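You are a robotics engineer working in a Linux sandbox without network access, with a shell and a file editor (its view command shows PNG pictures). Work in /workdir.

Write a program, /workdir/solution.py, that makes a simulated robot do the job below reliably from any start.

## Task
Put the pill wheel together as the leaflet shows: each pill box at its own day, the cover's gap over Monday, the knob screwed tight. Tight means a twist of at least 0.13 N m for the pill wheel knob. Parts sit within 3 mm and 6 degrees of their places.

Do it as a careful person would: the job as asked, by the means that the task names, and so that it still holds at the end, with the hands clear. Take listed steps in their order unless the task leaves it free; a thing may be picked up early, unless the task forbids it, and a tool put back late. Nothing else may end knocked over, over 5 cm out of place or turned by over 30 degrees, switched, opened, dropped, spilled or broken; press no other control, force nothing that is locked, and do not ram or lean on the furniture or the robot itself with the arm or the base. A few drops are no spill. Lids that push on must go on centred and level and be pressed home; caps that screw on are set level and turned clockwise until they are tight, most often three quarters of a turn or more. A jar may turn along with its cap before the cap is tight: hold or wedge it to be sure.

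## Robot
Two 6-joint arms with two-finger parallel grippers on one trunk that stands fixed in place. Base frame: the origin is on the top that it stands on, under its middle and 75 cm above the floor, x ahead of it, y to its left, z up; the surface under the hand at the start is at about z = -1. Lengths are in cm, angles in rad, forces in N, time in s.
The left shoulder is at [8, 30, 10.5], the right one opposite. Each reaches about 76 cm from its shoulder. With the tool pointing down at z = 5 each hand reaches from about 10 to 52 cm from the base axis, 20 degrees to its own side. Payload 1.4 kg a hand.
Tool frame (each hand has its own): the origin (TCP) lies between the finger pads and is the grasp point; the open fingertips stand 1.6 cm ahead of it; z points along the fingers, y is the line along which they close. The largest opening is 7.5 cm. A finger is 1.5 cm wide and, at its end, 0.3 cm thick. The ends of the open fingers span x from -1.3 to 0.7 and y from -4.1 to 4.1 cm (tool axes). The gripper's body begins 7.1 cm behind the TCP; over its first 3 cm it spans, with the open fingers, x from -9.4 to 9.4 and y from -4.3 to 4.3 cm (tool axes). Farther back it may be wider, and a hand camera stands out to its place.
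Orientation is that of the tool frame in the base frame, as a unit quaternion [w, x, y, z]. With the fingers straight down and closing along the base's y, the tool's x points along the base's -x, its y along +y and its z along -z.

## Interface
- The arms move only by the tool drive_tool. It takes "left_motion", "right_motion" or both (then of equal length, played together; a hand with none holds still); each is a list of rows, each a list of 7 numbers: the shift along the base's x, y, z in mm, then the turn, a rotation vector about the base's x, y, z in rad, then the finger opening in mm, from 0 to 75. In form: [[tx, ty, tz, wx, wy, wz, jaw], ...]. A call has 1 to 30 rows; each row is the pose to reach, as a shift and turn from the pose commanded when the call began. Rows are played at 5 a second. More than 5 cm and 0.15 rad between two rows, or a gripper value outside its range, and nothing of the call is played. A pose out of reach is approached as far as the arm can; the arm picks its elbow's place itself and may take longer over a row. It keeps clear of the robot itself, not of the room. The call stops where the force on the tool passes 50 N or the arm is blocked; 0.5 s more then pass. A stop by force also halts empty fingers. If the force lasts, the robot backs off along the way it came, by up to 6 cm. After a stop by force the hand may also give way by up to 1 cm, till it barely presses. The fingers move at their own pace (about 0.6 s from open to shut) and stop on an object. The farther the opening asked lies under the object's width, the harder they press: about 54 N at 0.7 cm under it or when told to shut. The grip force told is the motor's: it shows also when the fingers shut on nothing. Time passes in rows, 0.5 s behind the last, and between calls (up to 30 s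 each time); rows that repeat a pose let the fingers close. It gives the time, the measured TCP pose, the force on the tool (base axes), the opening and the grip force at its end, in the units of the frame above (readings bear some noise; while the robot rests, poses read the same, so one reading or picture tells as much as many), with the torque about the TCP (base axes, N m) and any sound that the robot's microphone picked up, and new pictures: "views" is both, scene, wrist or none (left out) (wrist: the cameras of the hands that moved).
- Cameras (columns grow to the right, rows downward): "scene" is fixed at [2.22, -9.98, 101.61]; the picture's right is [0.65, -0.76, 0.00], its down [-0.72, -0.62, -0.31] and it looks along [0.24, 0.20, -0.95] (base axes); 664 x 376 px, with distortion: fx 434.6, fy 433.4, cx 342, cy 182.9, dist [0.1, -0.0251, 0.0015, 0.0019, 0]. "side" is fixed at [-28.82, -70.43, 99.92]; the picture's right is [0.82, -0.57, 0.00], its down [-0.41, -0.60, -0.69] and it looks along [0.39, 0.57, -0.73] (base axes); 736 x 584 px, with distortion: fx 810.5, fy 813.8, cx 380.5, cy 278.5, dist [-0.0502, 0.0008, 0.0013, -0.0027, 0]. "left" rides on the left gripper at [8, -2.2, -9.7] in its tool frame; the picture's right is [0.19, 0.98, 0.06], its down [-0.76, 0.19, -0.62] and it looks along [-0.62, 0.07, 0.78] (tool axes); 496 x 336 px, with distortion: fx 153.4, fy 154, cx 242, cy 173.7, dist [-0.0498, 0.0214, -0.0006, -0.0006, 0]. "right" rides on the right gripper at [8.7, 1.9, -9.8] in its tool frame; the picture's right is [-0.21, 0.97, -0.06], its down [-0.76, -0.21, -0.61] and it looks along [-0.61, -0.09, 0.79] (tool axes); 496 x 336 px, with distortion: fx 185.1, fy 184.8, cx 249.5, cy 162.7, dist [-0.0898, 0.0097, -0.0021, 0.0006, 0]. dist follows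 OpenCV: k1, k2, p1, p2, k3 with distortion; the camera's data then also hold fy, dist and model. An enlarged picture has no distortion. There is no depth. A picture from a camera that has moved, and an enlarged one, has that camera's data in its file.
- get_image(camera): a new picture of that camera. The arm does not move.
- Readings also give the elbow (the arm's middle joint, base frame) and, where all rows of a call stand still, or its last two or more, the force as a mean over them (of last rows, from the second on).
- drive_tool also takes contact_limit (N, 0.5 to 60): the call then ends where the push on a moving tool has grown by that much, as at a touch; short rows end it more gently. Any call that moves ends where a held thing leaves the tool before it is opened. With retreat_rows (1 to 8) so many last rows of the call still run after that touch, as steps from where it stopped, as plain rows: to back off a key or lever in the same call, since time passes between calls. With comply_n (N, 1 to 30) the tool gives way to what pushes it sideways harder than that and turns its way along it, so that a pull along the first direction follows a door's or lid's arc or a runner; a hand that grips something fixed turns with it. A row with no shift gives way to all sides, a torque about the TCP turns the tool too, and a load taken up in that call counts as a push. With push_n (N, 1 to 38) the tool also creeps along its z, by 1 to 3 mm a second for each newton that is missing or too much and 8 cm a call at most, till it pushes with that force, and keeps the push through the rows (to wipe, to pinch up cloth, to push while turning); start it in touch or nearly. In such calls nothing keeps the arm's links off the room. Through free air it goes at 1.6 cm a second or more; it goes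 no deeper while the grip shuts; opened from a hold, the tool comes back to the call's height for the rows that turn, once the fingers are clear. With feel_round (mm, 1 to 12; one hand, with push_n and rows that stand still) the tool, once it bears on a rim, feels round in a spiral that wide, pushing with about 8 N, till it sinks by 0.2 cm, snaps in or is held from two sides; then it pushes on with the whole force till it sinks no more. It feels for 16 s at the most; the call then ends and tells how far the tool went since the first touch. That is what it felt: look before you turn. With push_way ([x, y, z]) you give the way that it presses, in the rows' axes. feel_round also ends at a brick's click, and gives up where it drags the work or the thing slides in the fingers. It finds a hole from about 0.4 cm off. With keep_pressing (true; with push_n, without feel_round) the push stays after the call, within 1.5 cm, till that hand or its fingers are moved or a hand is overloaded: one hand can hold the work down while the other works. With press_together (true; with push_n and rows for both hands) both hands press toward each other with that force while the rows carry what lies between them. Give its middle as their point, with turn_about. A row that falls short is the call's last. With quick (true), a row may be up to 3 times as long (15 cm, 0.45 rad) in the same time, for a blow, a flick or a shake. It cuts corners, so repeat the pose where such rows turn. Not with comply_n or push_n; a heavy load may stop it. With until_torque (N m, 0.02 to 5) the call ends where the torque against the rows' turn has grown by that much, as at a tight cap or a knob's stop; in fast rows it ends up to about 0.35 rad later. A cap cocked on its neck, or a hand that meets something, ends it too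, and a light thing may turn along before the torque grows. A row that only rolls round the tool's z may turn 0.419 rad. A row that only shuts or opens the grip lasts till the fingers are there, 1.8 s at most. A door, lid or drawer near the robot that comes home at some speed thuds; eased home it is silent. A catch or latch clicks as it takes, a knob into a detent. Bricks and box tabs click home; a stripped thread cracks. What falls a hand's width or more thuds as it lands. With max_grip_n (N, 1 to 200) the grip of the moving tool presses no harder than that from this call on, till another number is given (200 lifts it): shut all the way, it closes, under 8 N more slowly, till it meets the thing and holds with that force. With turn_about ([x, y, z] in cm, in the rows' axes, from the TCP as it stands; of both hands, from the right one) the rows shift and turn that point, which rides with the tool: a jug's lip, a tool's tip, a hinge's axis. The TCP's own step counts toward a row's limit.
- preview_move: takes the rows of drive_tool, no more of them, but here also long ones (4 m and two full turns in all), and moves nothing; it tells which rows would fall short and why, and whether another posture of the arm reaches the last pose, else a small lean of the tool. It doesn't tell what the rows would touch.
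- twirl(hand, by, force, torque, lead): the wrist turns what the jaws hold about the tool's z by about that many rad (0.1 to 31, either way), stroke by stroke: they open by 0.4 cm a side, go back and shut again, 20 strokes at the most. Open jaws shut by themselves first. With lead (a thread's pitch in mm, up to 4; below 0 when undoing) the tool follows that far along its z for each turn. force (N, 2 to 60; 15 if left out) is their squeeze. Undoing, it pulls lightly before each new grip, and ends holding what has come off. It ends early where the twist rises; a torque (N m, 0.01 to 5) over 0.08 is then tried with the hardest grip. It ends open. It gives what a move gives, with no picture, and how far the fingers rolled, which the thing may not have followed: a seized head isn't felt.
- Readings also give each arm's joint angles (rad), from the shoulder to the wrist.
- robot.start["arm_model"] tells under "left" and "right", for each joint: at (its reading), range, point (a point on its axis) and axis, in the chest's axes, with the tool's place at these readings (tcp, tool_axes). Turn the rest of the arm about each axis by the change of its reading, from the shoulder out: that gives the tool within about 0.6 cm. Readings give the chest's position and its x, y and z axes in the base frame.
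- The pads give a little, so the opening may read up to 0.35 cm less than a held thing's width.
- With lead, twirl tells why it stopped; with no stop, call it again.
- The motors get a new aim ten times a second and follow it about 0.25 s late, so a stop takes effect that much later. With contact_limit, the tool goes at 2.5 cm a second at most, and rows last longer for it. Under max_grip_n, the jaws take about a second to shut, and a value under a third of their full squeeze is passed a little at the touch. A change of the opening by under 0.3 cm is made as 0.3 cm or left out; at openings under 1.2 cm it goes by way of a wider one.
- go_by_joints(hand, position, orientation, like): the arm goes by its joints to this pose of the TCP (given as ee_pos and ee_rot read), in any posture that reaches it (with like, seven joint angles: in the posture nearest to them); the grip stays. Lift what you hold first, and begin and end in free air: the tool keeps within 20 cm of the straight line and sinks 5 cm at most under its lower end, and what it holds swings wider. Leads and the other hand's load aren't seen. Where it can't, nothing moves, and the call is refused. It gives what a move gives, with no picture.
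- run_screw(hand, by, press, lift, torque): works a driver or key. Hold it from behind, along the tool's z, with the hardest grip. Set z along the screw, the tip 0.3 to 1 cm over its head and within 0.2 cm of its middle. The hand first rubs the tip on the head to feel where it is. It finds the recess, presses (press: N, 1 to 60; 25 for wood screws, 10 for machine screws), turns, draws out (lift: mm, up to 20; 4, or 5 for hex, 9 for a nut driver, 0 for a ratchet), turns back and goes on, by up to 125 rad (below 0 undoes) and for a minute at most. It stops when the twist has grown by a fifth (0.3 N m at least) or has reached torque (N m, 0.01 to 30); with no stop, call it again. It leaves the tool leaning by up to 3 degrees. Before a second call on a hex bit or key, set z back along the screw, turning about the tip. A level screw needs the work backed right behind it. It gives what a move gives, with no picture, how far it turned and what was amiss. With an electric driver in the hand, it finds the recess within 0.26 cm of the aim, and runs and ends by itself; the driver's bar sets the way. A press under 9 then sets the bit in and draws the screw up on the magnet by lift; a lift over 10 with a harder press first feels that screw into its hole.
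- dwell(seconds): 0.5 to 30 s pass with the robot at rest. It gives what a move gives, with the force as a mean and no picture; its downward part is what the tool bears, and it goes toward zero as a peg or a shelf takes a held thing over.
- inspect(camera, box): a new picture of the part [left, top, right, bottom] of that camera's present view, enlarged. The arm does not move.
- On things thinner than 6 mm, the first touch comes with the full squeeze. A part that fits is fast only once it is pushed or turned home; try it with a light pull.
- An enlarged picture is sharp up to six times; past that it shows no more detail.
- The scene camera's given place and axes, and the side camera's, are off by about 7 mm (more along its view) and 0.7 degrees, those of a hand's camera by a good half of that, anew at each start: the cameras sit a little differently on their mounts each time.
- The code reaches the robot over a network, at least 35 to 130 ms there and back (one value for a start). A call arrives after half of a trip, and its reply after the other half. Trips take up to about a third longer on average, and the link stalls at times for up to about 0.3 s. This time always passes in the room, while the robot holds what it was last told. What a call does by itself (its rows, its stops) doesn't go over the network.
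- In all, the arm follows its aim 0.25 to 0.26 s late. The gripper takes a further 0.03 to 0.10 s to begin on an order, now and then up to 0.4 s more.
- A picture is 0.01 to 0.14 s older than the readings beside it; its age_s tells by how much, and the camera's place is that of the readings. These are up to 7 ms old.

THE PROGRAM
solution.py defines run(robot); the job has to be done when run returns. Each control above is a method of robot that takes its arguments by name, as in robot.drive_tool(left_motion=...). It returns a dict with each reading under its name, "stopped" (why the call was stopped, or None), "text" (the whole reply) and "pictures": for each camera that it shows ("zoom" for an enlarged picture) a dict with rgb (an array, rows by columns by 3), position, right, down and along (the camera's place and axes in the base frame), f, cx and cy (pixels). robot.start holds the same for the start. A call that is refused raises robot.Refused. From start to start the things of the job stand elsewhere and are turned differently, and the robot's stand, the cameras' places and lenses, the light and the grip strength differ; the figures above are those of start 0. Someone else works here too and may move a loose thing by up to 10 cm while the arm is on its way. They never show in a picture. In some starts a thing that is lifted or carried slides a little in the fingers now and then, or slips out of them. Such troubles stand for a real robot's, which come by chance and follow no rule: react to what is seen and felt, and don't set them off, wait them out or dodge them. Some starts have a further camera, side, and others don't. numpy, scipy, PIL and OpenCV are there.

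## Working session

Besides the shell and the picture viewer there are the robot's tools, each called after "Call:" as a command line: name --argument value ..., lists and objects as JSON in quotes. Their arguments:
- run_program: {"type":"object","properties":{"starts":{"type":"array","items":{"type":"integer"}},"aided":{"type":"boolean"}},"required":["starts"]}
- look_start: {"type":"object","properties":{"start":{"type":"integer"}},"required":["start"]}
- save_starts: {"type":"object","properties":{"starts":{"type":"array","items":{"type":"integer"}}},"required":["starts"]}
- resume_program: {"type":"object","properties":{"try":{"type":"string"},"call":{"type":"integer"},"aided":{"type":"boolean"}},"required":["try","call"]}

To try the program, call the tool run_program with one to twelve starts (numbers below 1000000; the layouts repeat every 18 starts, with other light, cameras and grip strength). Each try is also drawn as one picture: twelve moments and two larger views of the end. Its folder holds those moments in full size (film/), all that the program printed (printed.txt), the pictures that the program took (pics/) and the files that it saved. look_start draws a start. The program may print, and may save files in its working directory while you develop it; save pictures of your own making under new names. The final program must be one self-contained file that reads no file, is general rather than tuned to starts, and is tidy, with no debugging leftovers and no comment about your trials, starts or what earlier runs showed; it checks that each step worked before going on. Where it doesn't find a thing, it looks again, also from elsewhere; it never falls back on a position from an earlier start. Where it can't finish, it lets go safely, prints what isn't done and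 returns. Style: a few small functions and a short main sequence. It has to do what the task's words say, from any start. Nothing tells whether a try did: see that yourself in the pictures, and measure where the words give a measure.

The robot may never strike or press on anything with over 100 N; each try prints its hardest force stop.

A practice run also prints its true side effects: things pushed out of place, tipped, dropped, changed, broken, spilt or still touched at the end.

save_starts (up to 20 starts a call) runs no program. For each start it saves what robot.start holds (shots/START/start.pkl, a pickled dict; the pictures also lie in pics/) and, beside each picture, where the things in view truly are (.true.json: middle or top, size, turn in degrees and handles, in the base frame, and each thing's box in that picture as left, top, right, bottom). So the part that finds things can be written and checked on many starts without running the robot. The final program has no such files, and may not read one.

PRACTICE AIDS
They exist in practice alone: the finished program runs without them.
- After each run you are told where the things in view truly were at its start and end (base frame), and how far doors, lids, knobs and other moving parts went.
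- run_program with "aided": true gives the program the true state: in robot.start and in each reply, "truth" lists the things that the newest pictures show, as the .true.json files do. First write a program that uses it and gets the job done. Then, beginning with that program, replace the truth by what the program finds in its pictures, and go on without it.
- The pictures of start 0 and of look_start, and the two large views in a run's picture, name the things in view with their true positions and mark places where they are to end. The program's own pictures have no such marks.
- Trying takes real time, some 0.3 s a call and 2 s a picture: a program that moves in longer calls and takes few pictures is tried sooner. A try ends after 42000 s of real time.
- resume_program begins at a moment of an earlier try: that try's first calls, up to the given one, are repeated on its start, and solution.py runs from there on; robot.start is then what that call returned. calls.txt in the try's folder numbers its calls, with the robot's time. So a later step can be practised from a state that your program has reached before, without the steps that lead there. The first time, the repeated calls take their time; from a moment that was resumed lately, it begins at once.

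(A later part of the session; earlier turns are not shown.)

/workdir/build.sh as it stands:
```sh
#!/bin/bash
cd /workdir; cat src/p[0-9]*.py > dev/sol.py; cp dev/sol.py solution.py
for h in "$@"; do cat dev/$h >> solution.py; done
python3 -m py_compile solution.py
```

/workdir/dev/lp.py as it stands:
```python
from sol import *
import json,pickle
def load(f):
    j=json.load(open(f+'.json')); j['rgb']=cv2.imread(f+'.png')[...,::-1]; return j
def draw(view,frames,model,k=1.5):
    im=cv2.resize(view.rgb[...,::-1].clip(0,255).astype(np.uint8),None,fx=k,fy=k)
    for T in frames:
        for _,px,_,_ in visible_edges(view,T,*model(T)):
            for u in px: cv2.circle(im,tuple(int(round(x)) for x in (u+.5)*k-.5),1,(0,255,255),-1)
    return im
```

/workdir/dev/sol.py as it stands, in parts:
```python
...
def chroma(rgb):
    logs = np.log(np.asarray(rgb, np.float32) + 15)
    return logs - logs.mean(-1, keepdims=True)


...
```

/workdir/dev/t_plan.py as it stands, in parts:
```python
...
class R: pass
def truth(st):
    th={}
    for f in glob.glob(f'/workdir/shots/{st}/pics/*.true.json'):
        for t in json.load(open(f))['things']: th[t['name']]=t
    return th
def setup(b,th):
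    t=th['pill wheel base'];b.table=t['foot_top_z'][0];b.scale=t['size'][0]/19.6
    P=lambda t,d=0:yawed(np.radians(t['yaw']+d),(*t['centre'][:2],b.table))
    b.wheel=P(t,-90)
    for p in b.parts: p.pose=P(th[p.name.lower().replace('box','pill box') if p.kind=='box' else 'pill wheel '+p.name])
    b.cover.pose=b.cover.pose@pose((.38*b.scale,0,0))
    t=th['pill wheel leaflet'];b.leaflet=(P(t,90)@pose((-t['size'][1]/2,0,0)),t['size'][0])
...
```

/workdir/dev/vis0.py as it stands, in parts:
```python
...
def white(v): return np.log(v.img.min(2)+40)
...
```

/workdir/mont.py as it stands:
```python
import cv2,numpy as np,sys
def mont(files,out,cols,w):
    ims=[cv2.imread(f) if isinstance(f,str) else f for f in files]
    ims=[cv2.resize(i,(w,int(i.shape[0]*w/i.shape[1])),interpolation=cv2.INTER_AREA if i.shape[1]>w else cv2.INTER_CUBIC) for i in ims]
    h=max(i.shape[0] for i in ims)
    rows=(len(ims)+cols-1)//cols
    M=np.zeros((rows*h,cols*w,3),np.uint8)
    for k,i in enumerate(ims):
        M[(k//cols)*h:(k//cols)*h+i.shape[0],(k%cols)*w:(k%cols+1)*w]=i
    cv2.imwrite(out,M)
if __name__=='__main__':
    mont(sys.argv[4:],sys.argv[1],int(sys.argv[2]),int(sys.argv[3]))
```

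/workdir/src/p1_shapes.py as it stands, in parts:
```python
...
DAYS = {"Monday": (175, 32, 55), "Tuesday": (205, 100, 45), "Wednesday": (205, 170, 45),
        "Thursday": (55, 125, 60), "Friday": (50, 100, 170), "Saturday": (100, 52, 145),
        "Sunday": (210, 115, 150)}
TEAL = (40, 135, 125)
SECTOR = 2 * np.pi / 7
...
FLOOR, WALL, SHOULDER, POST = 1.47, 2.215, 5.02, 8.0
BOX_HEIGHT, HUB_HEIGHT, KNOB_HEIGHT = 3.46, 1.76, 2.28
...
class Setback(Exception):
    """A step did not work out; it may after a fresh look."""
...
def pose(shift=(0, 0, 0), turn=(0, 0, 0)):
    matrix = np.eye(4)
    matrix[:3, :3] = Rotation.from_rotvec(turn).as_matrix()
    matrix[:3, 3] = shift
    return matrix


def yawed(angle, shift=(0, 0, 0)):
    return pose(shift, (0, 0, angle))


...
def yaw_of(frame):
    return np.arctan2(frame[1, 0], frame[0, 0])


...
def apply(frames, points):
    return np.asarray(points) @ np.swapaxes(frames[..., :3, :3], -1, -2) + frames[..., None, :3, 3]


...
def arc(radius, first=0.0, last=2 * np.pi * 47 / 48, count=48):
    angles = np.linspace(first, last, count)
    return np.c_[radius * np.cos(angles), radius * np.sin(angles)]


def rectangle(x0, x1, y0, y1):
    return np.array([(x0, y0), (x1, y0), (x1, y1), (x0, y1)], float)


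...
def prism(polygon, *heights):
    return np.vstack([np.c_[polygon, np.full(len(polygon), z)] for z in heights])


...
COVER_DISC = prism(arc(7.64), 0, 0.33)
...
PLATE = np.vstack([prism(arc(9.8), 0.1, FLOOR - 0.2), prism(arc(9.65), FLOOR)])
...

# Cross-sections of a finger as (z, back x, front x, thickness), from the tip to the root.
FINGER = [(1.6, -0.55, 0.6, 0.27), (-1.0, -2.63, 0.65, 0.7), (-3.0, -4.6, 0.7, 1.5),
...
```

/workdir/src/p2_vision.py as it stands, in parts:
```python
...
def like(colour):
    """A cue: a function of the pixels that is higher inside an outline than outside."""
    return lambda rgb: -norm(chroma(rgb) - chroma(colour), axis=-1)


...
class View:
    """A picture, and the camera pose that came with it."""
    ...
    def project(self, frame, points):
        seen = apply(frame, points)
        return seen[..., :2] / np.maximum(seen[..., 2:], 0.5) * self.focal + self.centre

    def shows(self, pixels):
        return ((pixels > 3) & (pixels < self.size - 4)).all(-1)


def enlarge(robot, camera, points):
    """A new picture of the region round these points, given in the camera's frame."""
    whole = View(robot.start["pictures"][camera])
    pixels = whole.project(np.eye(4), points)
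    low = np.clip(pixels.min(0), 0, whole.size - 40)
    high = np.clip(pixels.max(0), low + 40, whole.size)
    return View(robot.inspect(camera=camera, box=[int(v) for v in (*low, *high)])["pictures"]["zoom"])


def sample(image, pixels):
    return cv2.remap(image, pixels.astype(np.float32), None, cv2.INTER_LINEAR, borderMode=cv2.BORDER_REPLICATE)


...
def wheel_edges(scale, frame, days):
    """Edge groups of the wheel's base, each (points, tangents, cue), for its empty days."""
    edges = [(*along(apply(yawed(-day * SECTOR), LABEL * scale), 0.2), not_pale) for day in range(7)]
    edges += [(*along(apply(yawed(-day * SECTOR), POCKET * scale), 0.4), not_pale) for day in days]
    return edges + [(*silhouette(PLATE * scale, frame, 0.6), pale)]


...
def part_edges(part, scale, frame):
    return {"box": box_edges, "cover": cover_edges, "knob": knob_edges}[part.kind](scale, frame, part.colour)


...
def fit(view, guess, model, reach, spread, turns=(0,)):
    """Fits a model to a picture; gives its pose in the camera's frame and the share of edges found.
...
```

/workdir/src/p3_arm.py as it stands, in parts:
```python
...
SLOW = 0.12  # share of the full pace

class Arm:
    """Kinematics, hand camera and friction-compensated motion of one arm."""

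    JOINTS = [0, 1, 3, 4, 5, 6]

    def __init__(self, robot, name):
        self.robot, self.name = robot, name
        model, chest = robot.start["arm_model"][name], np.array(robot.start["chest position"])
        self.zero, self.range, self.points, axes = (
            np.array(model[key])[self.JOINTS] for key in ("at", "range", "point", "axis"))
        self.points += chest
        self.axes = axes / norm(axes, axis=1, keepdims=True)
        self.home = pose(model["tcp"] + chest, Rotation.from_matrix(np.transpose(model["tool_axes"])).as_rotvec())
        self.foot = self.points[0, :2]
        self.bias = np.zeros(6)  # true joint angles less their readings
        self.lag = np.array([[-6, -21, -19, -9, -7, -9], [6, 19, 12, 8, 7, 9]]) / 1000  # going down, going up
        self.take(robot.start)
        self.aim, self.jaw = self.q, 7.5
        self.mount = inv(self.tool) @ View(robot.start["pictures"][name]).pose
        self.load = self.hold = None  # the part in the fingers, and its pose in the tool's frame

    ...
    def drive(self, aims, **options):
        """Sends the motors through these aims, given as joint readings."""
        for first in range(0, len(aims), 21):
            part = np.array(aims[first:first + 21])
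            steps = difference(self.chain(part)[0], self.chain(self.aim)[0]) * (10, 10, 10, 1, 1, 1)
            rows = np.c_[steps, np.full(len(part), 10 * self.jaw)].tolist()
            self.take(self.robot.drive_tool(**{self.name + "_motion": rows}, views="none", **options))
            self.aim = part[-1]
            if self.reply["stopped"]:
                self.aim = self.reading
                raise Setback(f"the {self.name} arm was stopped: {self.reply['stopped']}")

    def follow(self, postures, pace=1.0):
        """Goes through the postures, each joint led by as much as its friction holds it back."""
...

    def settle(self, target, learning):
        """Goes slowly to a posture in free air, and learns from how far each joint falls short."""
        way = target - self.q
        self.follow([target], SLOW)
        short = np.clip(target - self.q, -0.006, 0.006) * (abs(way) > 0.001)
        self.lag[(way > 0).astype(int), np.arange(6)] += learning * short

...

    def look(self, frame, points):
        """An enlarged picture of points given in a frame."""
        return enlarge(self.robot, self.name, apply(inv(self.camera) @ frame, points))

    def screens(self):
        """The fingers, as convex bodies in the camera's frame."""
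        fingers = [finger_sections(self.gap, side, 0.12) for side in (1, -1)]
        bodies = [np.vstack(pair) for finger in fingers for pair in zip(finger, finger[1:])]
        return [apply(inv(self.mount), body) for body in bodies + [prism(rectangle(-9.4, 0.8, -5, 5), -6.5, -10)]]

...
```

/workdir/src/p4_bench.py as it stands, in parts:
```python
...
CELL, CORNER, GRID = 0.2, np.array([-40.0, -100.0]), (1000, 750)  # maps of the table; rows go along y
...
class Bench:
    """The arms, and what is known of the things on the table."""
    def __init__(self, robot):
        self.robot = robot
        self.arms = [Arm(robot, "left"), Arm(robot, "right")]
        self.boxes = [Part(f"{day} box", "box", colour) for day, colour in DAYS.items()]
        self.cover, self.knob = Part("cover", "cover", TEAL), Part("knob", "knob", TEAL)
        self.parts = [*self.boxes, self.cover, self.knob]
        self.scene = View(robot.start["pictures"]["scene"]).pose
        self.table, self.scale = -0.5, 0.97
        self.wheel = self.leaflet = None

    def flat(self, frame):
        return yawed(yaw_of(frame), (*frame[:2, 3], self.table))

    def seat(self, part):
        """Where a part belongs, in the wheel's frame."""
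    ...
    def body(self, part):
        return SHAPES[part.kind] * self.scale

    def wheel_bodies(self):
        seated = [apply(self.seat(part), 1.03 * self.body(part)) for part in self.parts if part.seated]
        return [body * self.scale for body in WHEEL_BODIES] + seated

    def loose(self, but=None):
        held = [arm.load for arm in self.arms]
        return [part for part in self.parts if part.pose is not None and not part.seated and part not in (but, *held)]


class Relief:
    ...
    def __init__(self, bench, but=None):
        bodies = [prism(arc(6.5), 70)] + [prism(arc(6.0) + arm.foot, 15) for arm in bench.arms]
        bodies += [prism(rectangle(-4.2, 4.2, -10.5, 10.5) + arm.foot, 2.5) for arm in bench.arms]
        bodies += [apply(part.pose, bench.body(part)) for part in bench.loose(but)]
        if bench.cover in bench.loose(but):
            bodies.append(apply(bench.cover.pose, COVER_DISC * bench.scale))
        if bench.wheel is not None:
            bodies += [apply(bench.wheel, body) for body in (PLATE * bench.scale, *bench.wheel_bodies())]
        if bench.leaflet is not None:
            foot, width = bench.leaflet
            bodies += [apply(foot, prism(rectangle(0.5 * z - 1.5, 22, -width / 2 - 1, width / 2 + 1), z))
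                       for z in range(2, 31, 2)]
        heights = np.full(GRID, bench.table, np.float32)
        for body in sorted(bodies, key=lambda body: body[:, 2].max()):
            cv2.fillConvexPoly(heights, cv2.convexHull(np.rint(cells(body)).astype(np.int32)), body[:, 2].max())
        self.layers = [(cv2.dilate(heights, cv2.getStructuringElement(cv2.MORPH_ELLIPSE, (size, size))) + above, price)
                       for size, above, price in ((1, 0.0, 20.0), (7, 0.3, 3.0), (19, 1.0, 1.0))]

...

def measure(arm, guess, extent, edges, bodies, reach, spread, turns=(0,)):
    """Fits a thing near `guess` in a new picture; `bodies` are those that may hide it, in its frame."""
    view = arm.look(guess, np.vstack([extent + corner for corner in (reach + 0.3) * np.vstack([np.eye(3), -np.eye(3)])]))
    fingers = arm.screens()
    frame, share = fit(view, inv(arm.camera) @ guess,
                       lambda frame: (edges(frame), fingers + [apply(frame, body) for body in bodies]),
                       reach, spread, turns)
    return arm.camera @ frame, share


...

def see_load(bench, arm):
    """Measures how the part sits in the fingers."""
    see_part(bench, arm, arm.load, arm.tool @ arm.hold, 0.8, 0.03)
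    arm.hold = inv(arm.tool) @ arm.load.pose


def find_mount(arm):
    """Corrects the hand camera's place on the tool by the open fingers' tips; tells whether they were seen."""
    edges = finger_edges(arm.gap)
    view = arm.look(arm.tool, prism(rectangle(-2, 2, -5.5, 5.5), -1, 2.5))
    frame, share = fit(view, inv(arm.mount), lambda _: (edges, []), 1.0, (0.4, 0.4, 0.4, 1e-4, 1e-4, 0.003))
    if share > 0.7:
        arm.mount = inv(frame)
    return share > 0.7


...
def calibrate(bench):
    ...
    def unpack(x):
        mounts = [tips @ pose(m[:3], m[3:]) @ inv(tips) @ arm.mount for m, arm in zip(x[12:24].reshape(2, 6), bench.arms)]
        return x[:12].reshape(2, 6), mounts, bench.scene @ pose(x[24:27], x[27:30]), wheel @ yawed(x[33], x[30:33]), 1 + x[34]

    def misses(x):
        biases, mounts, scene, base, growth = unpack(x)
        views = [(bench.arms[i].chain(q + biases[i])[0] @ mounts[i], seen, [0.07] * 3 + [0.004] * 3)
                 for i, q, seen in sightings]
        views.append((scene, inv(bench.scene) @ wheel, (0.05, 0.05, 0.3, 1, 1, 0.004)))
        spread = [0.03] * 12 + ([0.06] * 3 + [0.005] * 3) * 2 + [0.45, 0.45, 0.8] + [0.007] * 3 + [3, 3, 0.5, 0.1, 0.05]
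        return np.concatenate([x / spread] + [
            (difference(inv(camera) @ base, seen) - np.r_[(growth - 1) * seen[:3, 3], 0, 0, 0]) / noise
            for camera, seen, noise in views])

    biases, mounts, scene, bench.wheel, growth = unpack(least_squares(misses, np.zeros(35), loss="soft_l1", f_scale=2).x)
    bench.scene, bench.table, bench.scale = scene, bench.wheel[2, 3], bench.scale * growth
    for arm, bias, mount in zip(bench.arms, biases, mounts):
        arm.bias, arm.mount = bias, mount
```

View /workdir/v/a.jpg

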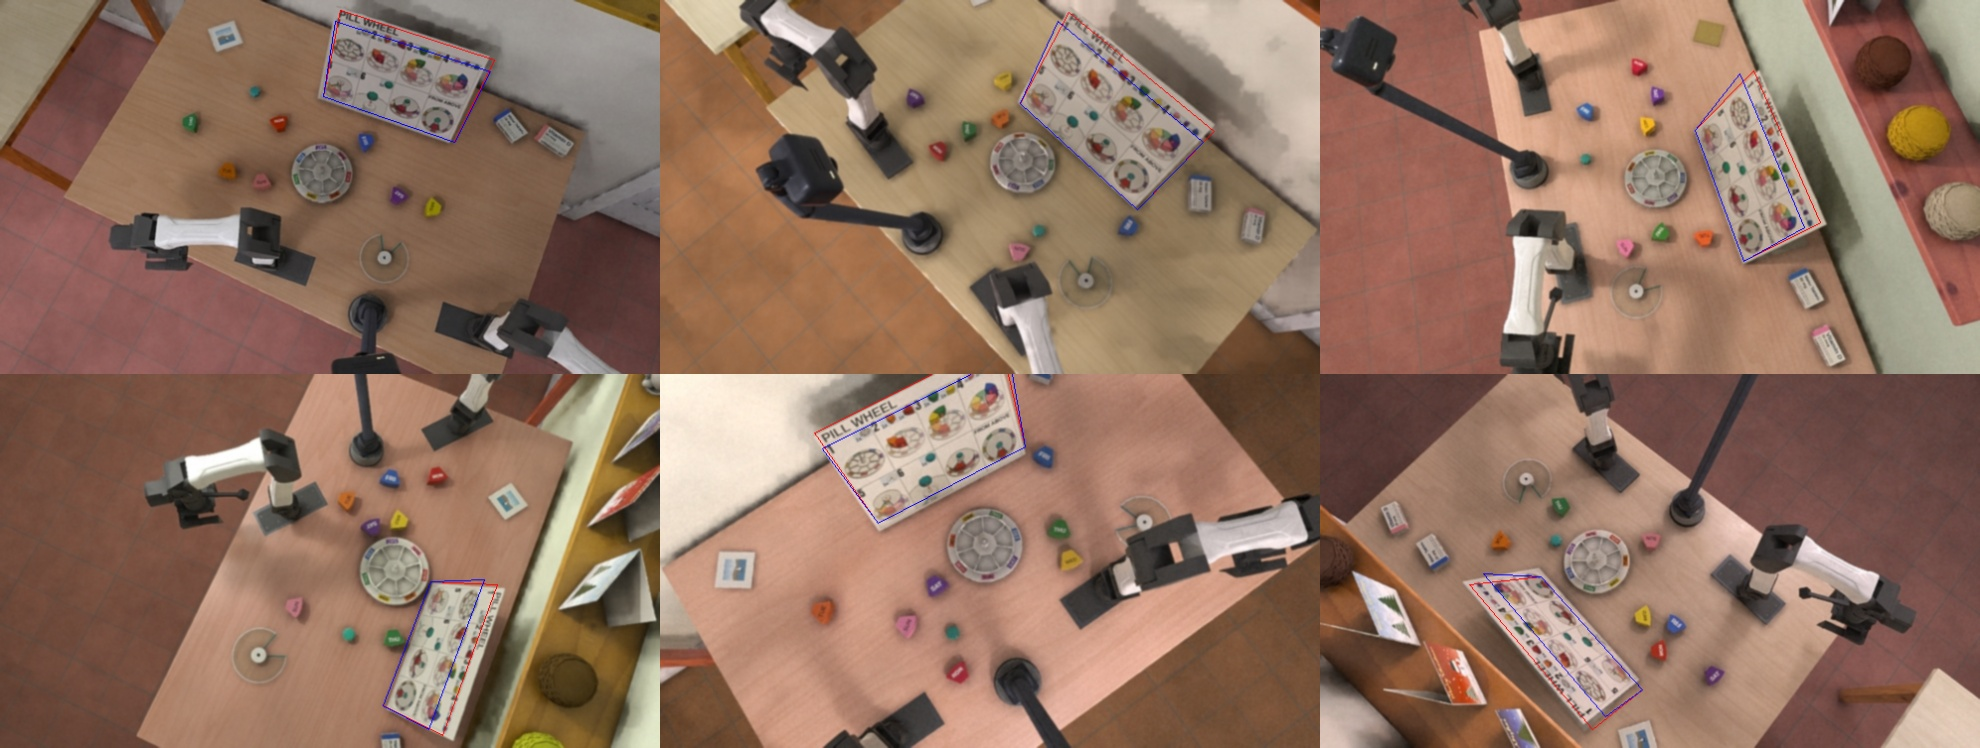

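```bash
cd /workdir && cp -r src dev/src_v1 && python3 - <<'E'
import re
def sub(f,a,b,n=1):
    s=open(f).read(); assert s.count(a)>=1,(f,a); open(f,'w').write(s.replace(a,b))
f='src/p1_shapes.py'
sub(f,'TEAL = (40, 135, 125)','TEAL, WHITE = (40, 135, 125), (170, 165, 158)')
sub(f,'''# Cross-sections of a finger''','''LEAFLET_LEAN = 0.53
LEAFLET = [prism(rectangle(LEAFLET_LEAN * z - 1, 21, -21.5, 21.5), z) for z in range(0, 31, 2)]

# Cross-sections of a finger''')
f='src/p2_vision.py'
sub(f,'''def enlarge(robot, camera, points):
    """A new picture of the region round these points, given in the camera's frame."""
    whole = View(robot.start["pictures"][camera])
    pixels = whole.project(np.eye(4), points)
    low = np.clip(pixels.min(0), 0, whole.size - 40)
    high = np.clip(pixels.max(0), low + 40, whole.size)
    return View(robot.inspect(camera=camera, box=[int(v) for v in (*low, *high)])["pictures"]["zoom"])
''','''class Eye:
    """A camera that sits on its mount."""

    def __init__(self, robot, name):
        self.robot, self.name = robot, name
        self.lens = View(robot.start["pictures"][name])
        self.mount = self.lens.pose

    @property
    def camera(self):
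        return self.mount

    def look(self, points=None):
        """A new picture without distortion, of the region round these points or of all in view."""
        size = self.lens.size
        pixels = np.array([(0, 0), size]) if points is None else self.lens.project(inv(self.camera), points)
        low = np.clip(pixels.min(0), 0, size - 40)
        high = np.clip(pixels.max(0), low + 40, size)
        return View(self.robot.inspect(camera=self.name, box=[int(v) for v in (*low, *high)])["pictures"]["zoom"])

    def screens(self):
        """What always stands in its view, as convex bodies in the camera's frame."""
        return []
''')
f='src/p3_arm.py'
sub(f,'class Arm:','class Arm(Eye):')
sub(f,'        self.robot, self.name = robot, name\n','        super().__init__(robot, name)\n')
sub(f,'inv(self.tool) @ View(robot.start["pictures"][name]).pose','inv(self.tool) @ self.lens.pose')
sub(f,'self.aim, self.jaw = self.q, 7.5','self.aim, self.aim_known, self.jaw = self.q, False, 7.5')
sub(f,'                self.aim = self.reading\n','                self.aim, self.aim_known = self.reading, False\n')
sub(f,'''    def look(self, frame, points):
        """An enlarged picture of points given in a frame."""
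        return enlarge(self.robot, self.name, apply(inv(self.camera) @ frame, points))

''','')
sub(f,'''        """The fingers, as convex bodies in the camera's frame."""\n''','')
sub(f,'''    def settle(self''','''    def feel_friction(self):
        """Turns all joints to and fro in free air, to find how far they trail and where the motors aim."""
        start, leads = self.q, []
        for step in (-0.05, 0):
            self.follow([start + step], 3 * SLOW)
            leads.append(self.aim - self.reading)
        error = np.mean(leads, 0) - self.lag.mean(0)
        self.aim, self.lag, self.aim_known = self.aim - error, leads - error, True

    def settle(self''')
f='src/p4_bench.py'
sub(f,'self.scene = View(robot.start["pictures"]["scene"]).pose','self.scene = Eye(robot, "scene")')
sub(f,'        self.wheel = self.leaflet = None\n','        self.wheel = self.leaflet = None\n        self.bare = np.zeros(GRID)  # where the bare table shows\n')
sub(f,'''    def flat(self, frame):
        return yawed(yaw_of(frame), (*frame[:2, 3], self.table))

''','')
sub(f,'''        if bench.cover in bench.loose(but):''','''        if bench.cover.seated or bench.cover in bench.loose(but):''')
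sub(f,'''            foot, width = bench.leaflet
            bodies += [apply(foot, prism(rectangle(0.5 * z - 1.5, 22, -width / 2 - 1, width / 2 + 1), z))
                       for z in range(2, 31, 2)]
''','''            bodies += [apply(bench.leaflet, layer) for layer in LEAFLET]
''')
s=open(f).read()
a=s.index('def measure(');b=s.index('def see_load')
s=s[:a]+'''def measure(eye, guess, extent, edges, bodies, reach, spread, turns):
    """Fits a thing near `guess` in a new picture; `bodies` are those that may hide it, in its frame."""
    view = eye.look(apply(guess, np.vstack([extent + step for step in (reach + 0.3) * np.r_[np.eye(3), -np.eye(3)]])))
    screens = eye.screens()
    frame, share = fit(view, inv(eye.camera) @ guess,
                       lambda frame: (edges(frame), screens + [apply(frame, body) for body in bodies]),
                       reach, spread, turns)
    return eye.camera @ frame, share


def see_wheel(bench, eye, reach=1.0):
    days = [day for day, box in enumerate(bench.boxes) if not box.seated]
    bodies = bench.wheel_bodies()
    bodies += [apply(inv(bench.wheel) @ arm.tool @ arm.hold, 1.05 * bench.body(arm.load)) for arm in bench.arms if arm.load]
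    found, share = measure(eye, bench.wheel, PLATE * bench.scale, lambda frame: wheel_edges(bench.scale, frame, days),
                           bodies, reach, (1, 1, 1, 0.03, 0.03, 0.1), (0, -0.08, 0.08))
    if share < 0.5:
        raise Setback("the wheel is not where it was")
    bench.wheel = found


def see_part(bench, eye, part, guess, reach=1.2, lean=0.01):
    bodies = [apply(other.pose, bench.body(other)) for other in bench.loose(part)]
    bodies += [apply(bench.wheel, body) for body in bench.wheel_bodies()]
    turns = np.arange(-2, 3) * np.pi / 20 if part is bench.knob else (0, -0.12, 0.12)
    found, share = measure(eye, guess, COVER_DISC * bench.scale if part is bench.cover else bench.body(part),
                           lambda frame: part_edges(part, bench.scale, frame),
                           [apply(inv(guess), body) for body in bodies], reach, (0.5, 0.5, 0.3, lean, lean, 0.2), turns)
    if share < 0.55:
        raise Setback(f"the {part.name} is not where it should be")
    part.pose = found


'''+s[b:]
open(f,'w').write(s)
sub(f,'arm.look(arm.tool, prism(rectangle(-2, 2, -5.5, 5.5), -1, 2.5))','arm.look(apply(arm.tool, prism(rectangle(-2, 2, -5.5, 5.5), -1, 2.5)))')
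sub(f,'mounts, bench.scene @ pose','mounts, bench.scene.mount @ pose')
sub(f,'inv(bench.scene) @ wheel','inv(bench.scene.mount) @ wheel')
sub(f,'bench.scene, bench.table, bench.scale = scene','bench.scene.mount, bench.table, bench.scale = scene')
E
cat > src/p5_survey.py <<'E'


# ---------------------------------------------------------------- finding the things

class Overview:
    """A camera's whole picture, with each pixel sorted to a colour of the kit or to the table's."""

    def __init__(self, bench, eye):
        self.view, self.eye, self.table = eye.look(), eye, bench.table
        middle = self.pixels(0)[350:650:4, 250:450:4]
        self.wood = tuple(np.median(sample(self.view.rgb, middle)[self.view.shows(middle)], 0))
        self.colours = [*DAYS.values(), TEAL, WHITE, self.wood]
        self.sorts = np.argmax([like(colour)(self.view.rgb) for colour in self.colours], 0).astype(np.uint8)
        self.sorts[self.view.rgb.max(2) < 0.4 * max(self.wood)] = 255

    def pixels(self, height):
        places = np.dstack([*(np.indices(GRID)[::-1] * CELL), np.full(GRID, height)]) + (*CORNER, self.table)
        return self.view.project(inv(self.eye.camera), places)

    def chart(self, colour, height):
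        """A map of where a colour shows, taken as lying at that height."""
        pixels = self.pixels(height)
        return sample(np.float32(self.sorts == self.colours.index(colour)), pixels) * self.view.shows(pixels)

    def blank(self, body):
        outline = cv2.convexHull(self.view.project(inv(self.eye.camera), body).astype(np.int32))
        cv2.fillConvexPoly(self.sorts, outline, 255)

    def search(self, marks, frames):
        """Slides marks, each (points, height, colour, weight), over the table; gives the best score and frame."""
        charts = [weight / len(points) * self.chart(colour, height)[::2, ::2] for points, height, colour, weight in marks]
        tries = []
        for frame in frames:
            score = sum(np.roll(chart, -step, (1, 0)) for chart, mark in zip(charts, marks)
                        for step in np.rint(mark[0] @ frame[:2, :2].T / (2 * CELL)).astype(int))
            _, best, _, cell = cv2.minMaxLoc(cv2.blur(score, (3, 3)))
            tries.append((best, pose((*(CORNER + 2 * CELL * np.array(cell)), self.table)) @ frame))
        return max(tries, key=lambda entry: entry[0])


def spot_leaflet(overview):
    across, sides = np.linspace(-19, 19, 9), np.array([-1, 1])
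    marks = [(np.c_[np.full(9, x), across], z, WHITE, weight) for x, z, weight in ((-0.8, 0, -0.5), (0.4, 0.8, 0.5))]
    marks += [(np.c_[np.full(2, LEAFLET_LEAN * z), half * sides], z, WHITE, weight / 3)
              for z in (2, 8, 14) for half, weight in ((20.3, 0.5), (21.7, -0.5))]
    return overview.search(marks, [yawed(turn) @ np.diag([1, width, 1, 1])
                                   for turn in np.arange(-1.1, 1.1, 0.04) for width in np.arange(0.92, 1.1, 0.04)])


def spot_wheel(overview):
    marks = [(arc(8.65, -day * SECTOR - 0.15, -day * SECTOR + 0.15, 3), FLOOR, colour, 0.1)
             for day, colour in enumerate(DAYS.values())]
    marks.append((arc(8.65, SECTOR / 2, 6.5 * SECTOR, 7), FLOOR, WHITE, 0.3))
    return overview.search(marks, [yawed(turn) @ np.diag([size, size, 1, 1])
                                   for turn in np.arange(0, 2 * np.pi, 0.1) for size in (0.91, 0.97, 1.03)])


def spot_part(overview, part, scale):
    if part.kind == "cover":
        marks = [(arc(1.4 * scale)[::6], HUB_HEIGHT, WHITE, 1), (arc(3.5 * scale)[::4], 0, WHITE, -1)]
    else:
        inner, outer, height = (1.6, 4.2, BOX_HEIGHT) if part.kind == "box" else (1.1, 2.8, KNOB_HEIGHT)
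        marks = [(arc(radius * scale)[::3], 0.7 * height, part.colour, weight) for radius, weight in ((inner, 1), (outer, -1))]
    return overview.search(marks, [np.eye(4)])
E
./build.sh; cd dev; cat > t_sur.py <<'E'
from t_plan import *
from lp import load
import sys; sys.path.append('..')
from mont import mont
from multiprocessing import Pool
def one(st):
    r=R();r.start=pickle.load(open(f'../shots/{st}/start.pkl','rb'));b=Bench(r);th=truth(st);T=Bench(r);setup(T,th)
    r.inspect=lambda **k:{'pictures':{'zoom':load(f'../runs/022_start{st}/pics/005_zoom')}}
    t0=time.time();o=Overview(b,b.scene)
    pal=np.zeros((256,3),np.uint8);pal[:10]=o.colours;pal[8]=255;pal[9]=(110,100,90);im=pal[o.sorts][...,::-1].copy()
    s,L=spot_leaflet(o);s2,W=spot_wheel(o);d=W[:2,3]-T.wheel[:2,3]
    dy=lambda a,b:np.degrees(yaw_of(inv(b)@a))
    txt=f"{st} L{s:.2f} {np.round(L[:2,3]-T.leaflet[0][:2,3],1)} {dy(L,T.leaflet[0]):.0f} w{42*norm(L[:2,1])-T.leaflet[1]:.1f} W{s2:.2f} {np.round(d,1)} {dy(W,T.wheel):.0f} s{norm(W[:2,0])-T.scale:.2f} |"
    o.blank(apply(L,np.vstack(LEAFLET)))
    for p,q in zip(b.parts,T.parts):
        s,P=spot_part(o,p,T.scale);keep=o.sorts.copy()
        o.blank(apply(P,prism(arc(3.5),0,3)));s2,_=spot_part(o,p,T.scale);o.sorts=keep
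        txt+=f" {s*100:.0f}/{s2*100:.0f}"+('!' if norm(P[:2,3]-q.pose[:2,3])>4.5 else '')
    return txt+f' {time.time()-t0:.0f}s',im
if __name__=='__main__':
    out=Pool(4).map(one,(6,12,17,19,20,22,23,26,29,31,33,34))
    for t,_ in out: print(t)
    mont([i for _,i in out],'../v/a.jpg',3,600)
E
nproc; python3 t_sur.py
```

```text
2
6 L0.95 [-0.9  1.7] -0 w0.7 W0.43 [-0.8  1.3] -4 s-0.01 | 0/0! 85/82! 100/93 87/0 78/29 60/3 44/35 90/90! 65/0 6s
12 L0.94 [-0.4  0.7] 1 w-0.0 W0.41 [29.5 -0.3] 10 s0.11 | 37/0 99/73 99/13 49/12 44/5 26/0 96/43 93/80 28/0 8s
17 L0.93 [-0.2  0.4] 1 w-0.4 W0.41 [ 36.2 -16.2] 35 s-0.01 | 75/0 100/36 100/8 7/0! 78/23 70/0 99/31 77/74! 69/0 7s
19 L0.82 [1.5 0.2] -2 w1.3 W0.37 [ 24.  -21.6] 25 s0.00 | 0/0! 79/78 100/63 72/19 38/21 33/0 89/50 95/78 30/0 8s
20 L0.84 [-0.1 -0.6] -1 w0.5 W0.40 [ 33.5 -15.1] 15 s0.10 | 82/0 99/19 98/66 70/18 67/23 61/0 98/74 99/80 26/0 8s
22 L0.95 [1.4 0.8] -0 w0.9 W0.42 [39.9 -7.7] -107 s0.09 | 32/0 99/67! 100/9 82/16 61/18 48/0 95/47 93/78 70/0 7s
23 L0.82 [1.  0.8] 0 w1.4 W0.41 [1.9 9.9] -0 s-0.01 | 5/0 98/85 98/81 73/18 60/22 31/0 82/51 86/74 51/0 5s
26 L0.95 [-1.7  1.1] -1 w-0.6 W0.41 [27.5 -3.2] 15 s-0.00 | 48/0 98/36 84/4 63/8 56/0 55/0 97/37 93/64 42/0 8s
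29 L0.95 [-0.7  0.8] 0 w1.0 W0.43 [38.9  9.2] 9 s-0.01 | 23/0 98/58 100/75 68/3 61/29 58/0 95/78 93/78 59/0 6s
31 L0.84 [-1.1 -2.1] -0 w-0.7 W0.42 [-1.4 -2.3] -3 s-0.02 | 0/0! 99/82 92/17 63/1 54/26 36/0 86/57 90/80 47/0 7s
33 L0.86 [-0.  -0.6] 1 w0.6 W0.41 [44.3 20.9] 116 s0.07 | 0/0! 87/48! 100/53 83/72 61/20 33/0 79/43 98/76 45/0 7s
34 L0.95 [0.1 0.1] -1 w-0.1 W0.44 [0.1 0. ] -1 s0.03 | 0/0! 97/91 99/48 74/14 57/21 6/0 99/78 98/76 53/0 6s
```

View /workdir/v/a.jpg

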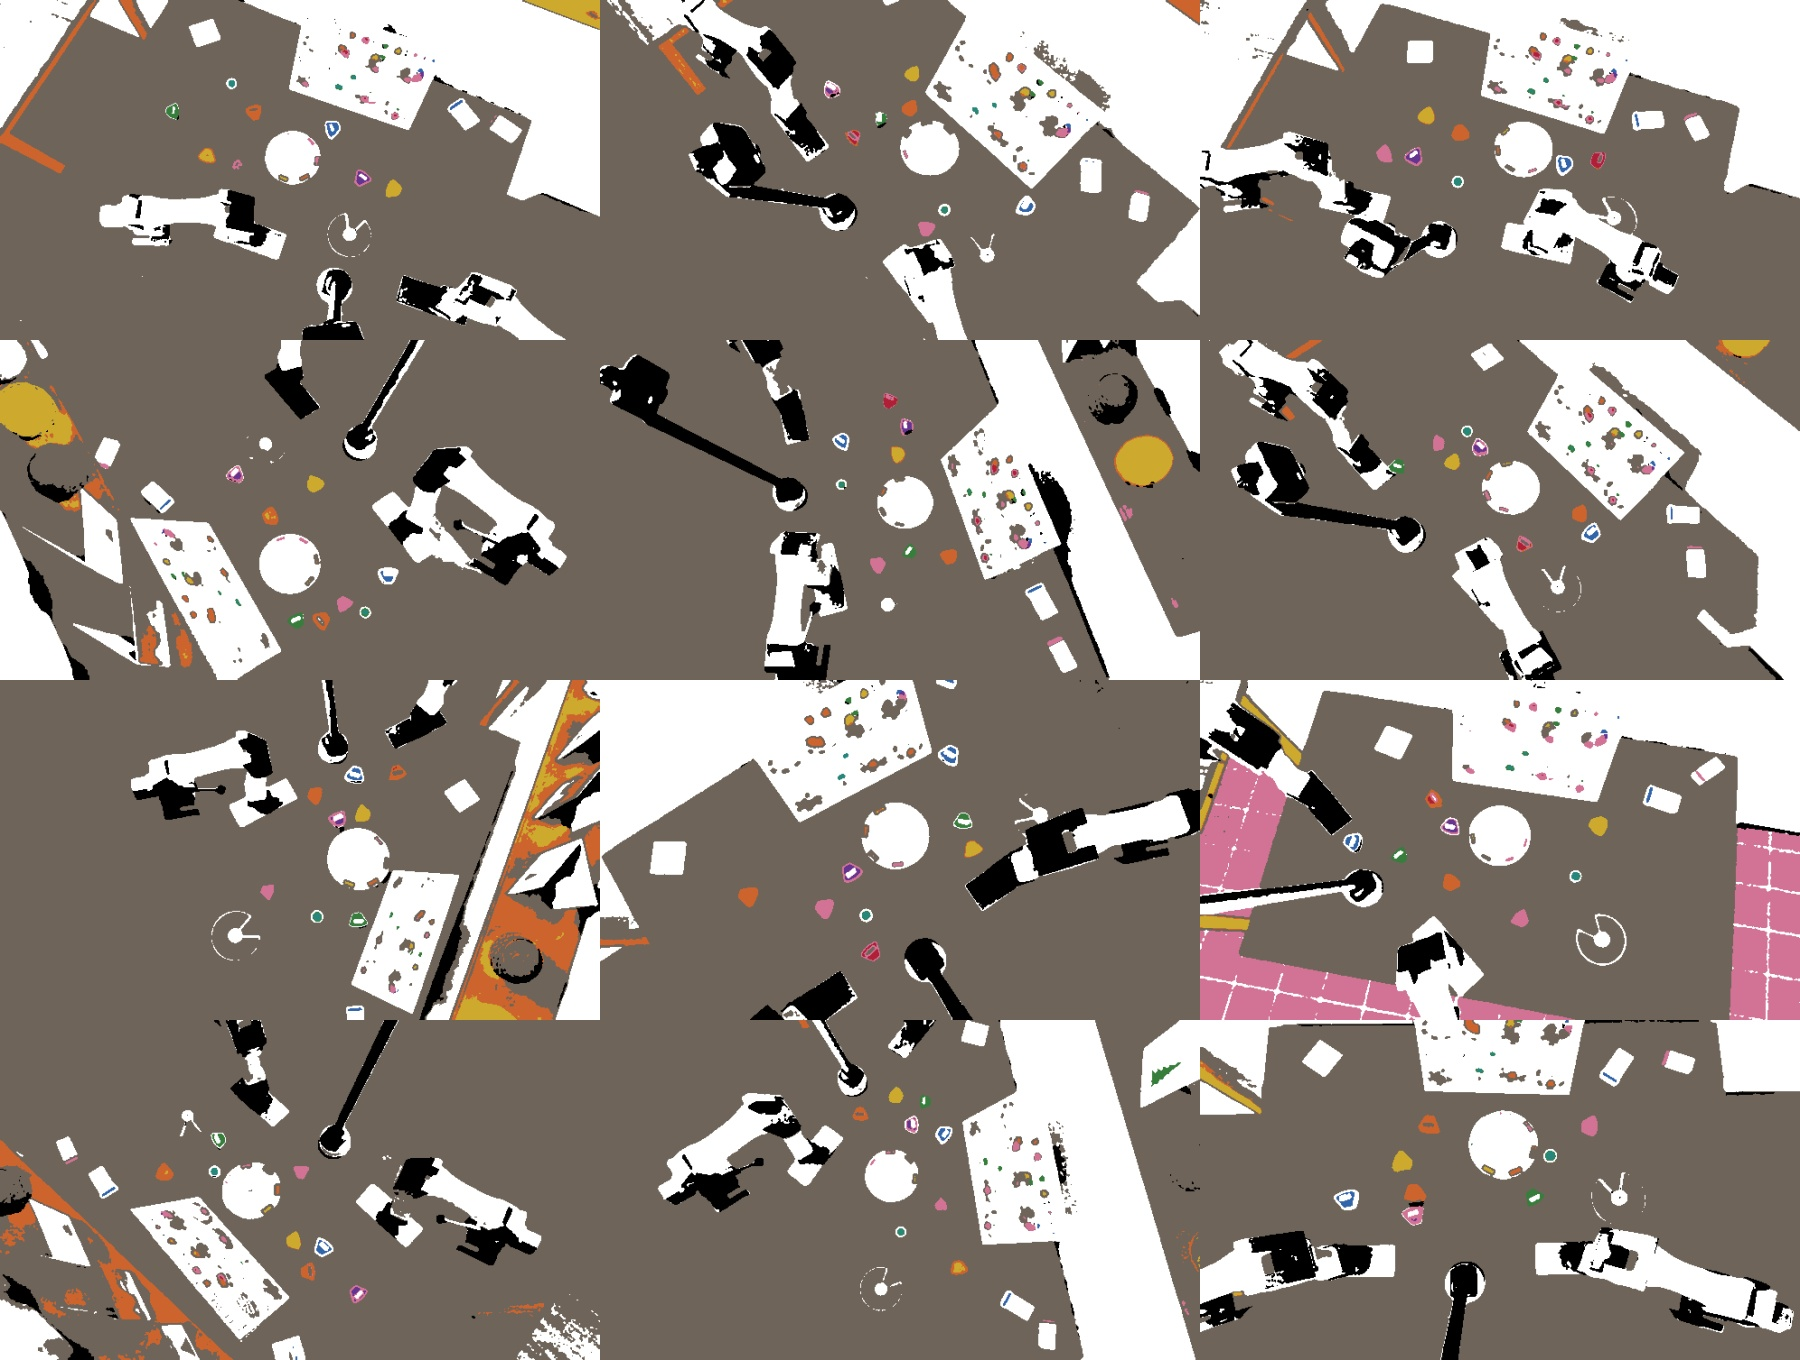

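```bash
cd /workdir/dev && cat > a1.py <<'E'
from t_plan import *
from lp import load
import sys; sys.path.append('..')
from mont import mont
ims=[]
def hs(c):
    h=cv2.cvtColor(np.float32([[c]]),cv2.COLOR_RGB2HSV)[0,0]; return f"{(h[0]+60)%360-60:4.0f}/{h[1]*100:2.0f}/{h[2]*100:3.0f}"
for st in (6,12,17,19,20,22,23,26,29,31,33,34):
    r=R();r.start=pickle.load(open(f'../shots/{st}/start.pkl','rb'));b=Bench(r);setup(b,truth(st))
    if st==22: b.boxes[1].pose[:2,3]=(43.7,-31.5)
    if st==23: b.wheel[:2,3]=(38,-11.2)
    vs=[load(f'../runs/022_start{st}/pics/00{n}_zoom') for n in (6,7,8,9)]
    def patch(c,rad,z,n=60):
        g=np.linspace(-rad,rad,n);P=np.dstack([*np.meshgrid(g,-g),np.full((n,n),z)])+c
        out=np.zeros((n,n,3),np.float32)
        for p in vs:
            v=View(p);px=v.project(inv(b.scene.camera),P);m=v.shows(px);out[m]=sample(np.float32(p['rgb']),px)[m]
        return out
    w=patch(b.wheel[:3,3],12,1.5,180);white=np.percentile(w[60:120,60:120].reshape(-1,3),85,0)
    o=f"{st:2d} {np.round(white/white[1],2)}"; row=[]
    for p in b.boxes+[b.knob]:
        a=patch(p.pose[:3,3],5,3,90);row.append(a);wood=np.median(a.reshape(-1,3),0);d=norm(chroma(a)-chroma(wood),axis=2)
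        d[:15]=d[-15:]=0;d[:,:15]=d[:,-15:]=0
        d*=(a.max(2)-a.min(2))>.25*a.max(2)
        o+=' '+hs(np.median(a[d>np.percentile(d,88 if p.kind=='box' else 94)],0)/white)
    print(o,'|',hs(wood/white))
    ims.append(np.hstack([w,np.vstack([np.hstack(row[:4]),np.hstack(row[4:])])])[...,::-1].astype(np.uint8))
mont(ims,'../v/a.jpg',3,540)
E
python3 a1.py
```

```text
 6 [1.04 1.   0.94]   13/98/112   32/99/107   58/99/113  141/63/ 81  227/73/112  275/63/ 82   -4/42/111  185/66/ 91 |   25/37/107
12 [1.06 1.   0.94]   -0/66/ 89   24/74/116   49/70/118  128/45/ 67  221/61/ 86  273/49/ 69  -22/36/115  175/52/ 82 |   37/27/100
17 [1.02 1.   0.95]   -1/77/ 81   23/86/125   49/86/126   27/30/ 52  220/69/ 89  271/59/ 82  -21/43/128  175/63/ 72 |   20/30/ 77
19 [1.04 1.   0.9 ]    6/77/ 95   28/87/109   52/80/103  132/53/ 67  224/57/ 93  276/59/ 66  -11/39/106  178/53/ 64 |   40/40/ 89
20 [1.03 1.   0.92]  -11/81/116   16/78/131   44/87/141  112/56/ 74  217/68/111  271/62/ 92  -27/45/130  171/55/ 83 |   19/30/111
22 [1.01 1.   0.9 ]   -2/66/ 87   23/75/103   50/70/126  129/48/ 76  220/62/ 80  271/54/ 83  -17/39/108  179/64/ 79 |   25/23/ 92
23 [1.01 1.   0.9 ]    3/75/ 89   26/77/109   51/78/110  130/52/ 63  222/66/ 92  272/54/ 62  -20/36/105  171/67/ 88 |   15/30/ 95
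26 [1.07 1.   0.96]   -9/70/ 96   19/71/108   47/73/109  121/47/ 60  217/61/ 74  269/53/ 76  -27/38/116  175/56/ 70 |   17/29/110
29 [1.   1.   0.93]    2/77/102   25/79/118   51/83/121  130/52/ 77  222/65/ 90  272/57/ 84  -17/40/110  187/66/ 74 |   41/47/ 98
31 [1.1  1.   0.94]    7/78/ 90   29/89/ 95   53/77/111  134/52/ 54  225/63/ 97  277/52/ 64  -12/37/ 98  181/59/ 70 |   24/19/ 80
33 [0.99 1.   0.91]    8/80/101   30/88/109   54/82/121  132/54/ 71  223/66/ 92  276/55/ 72  -10/38/117  177/57/ 72 |   35/25/ 79
34 [1.05 1.   0.87]    3/76/ 86   25/80/105   50/79/113  128/48/ 59  222/63/ 77  274/53/ 66  -16/39/102  184/60/ 61 |   41/33/ 78
```

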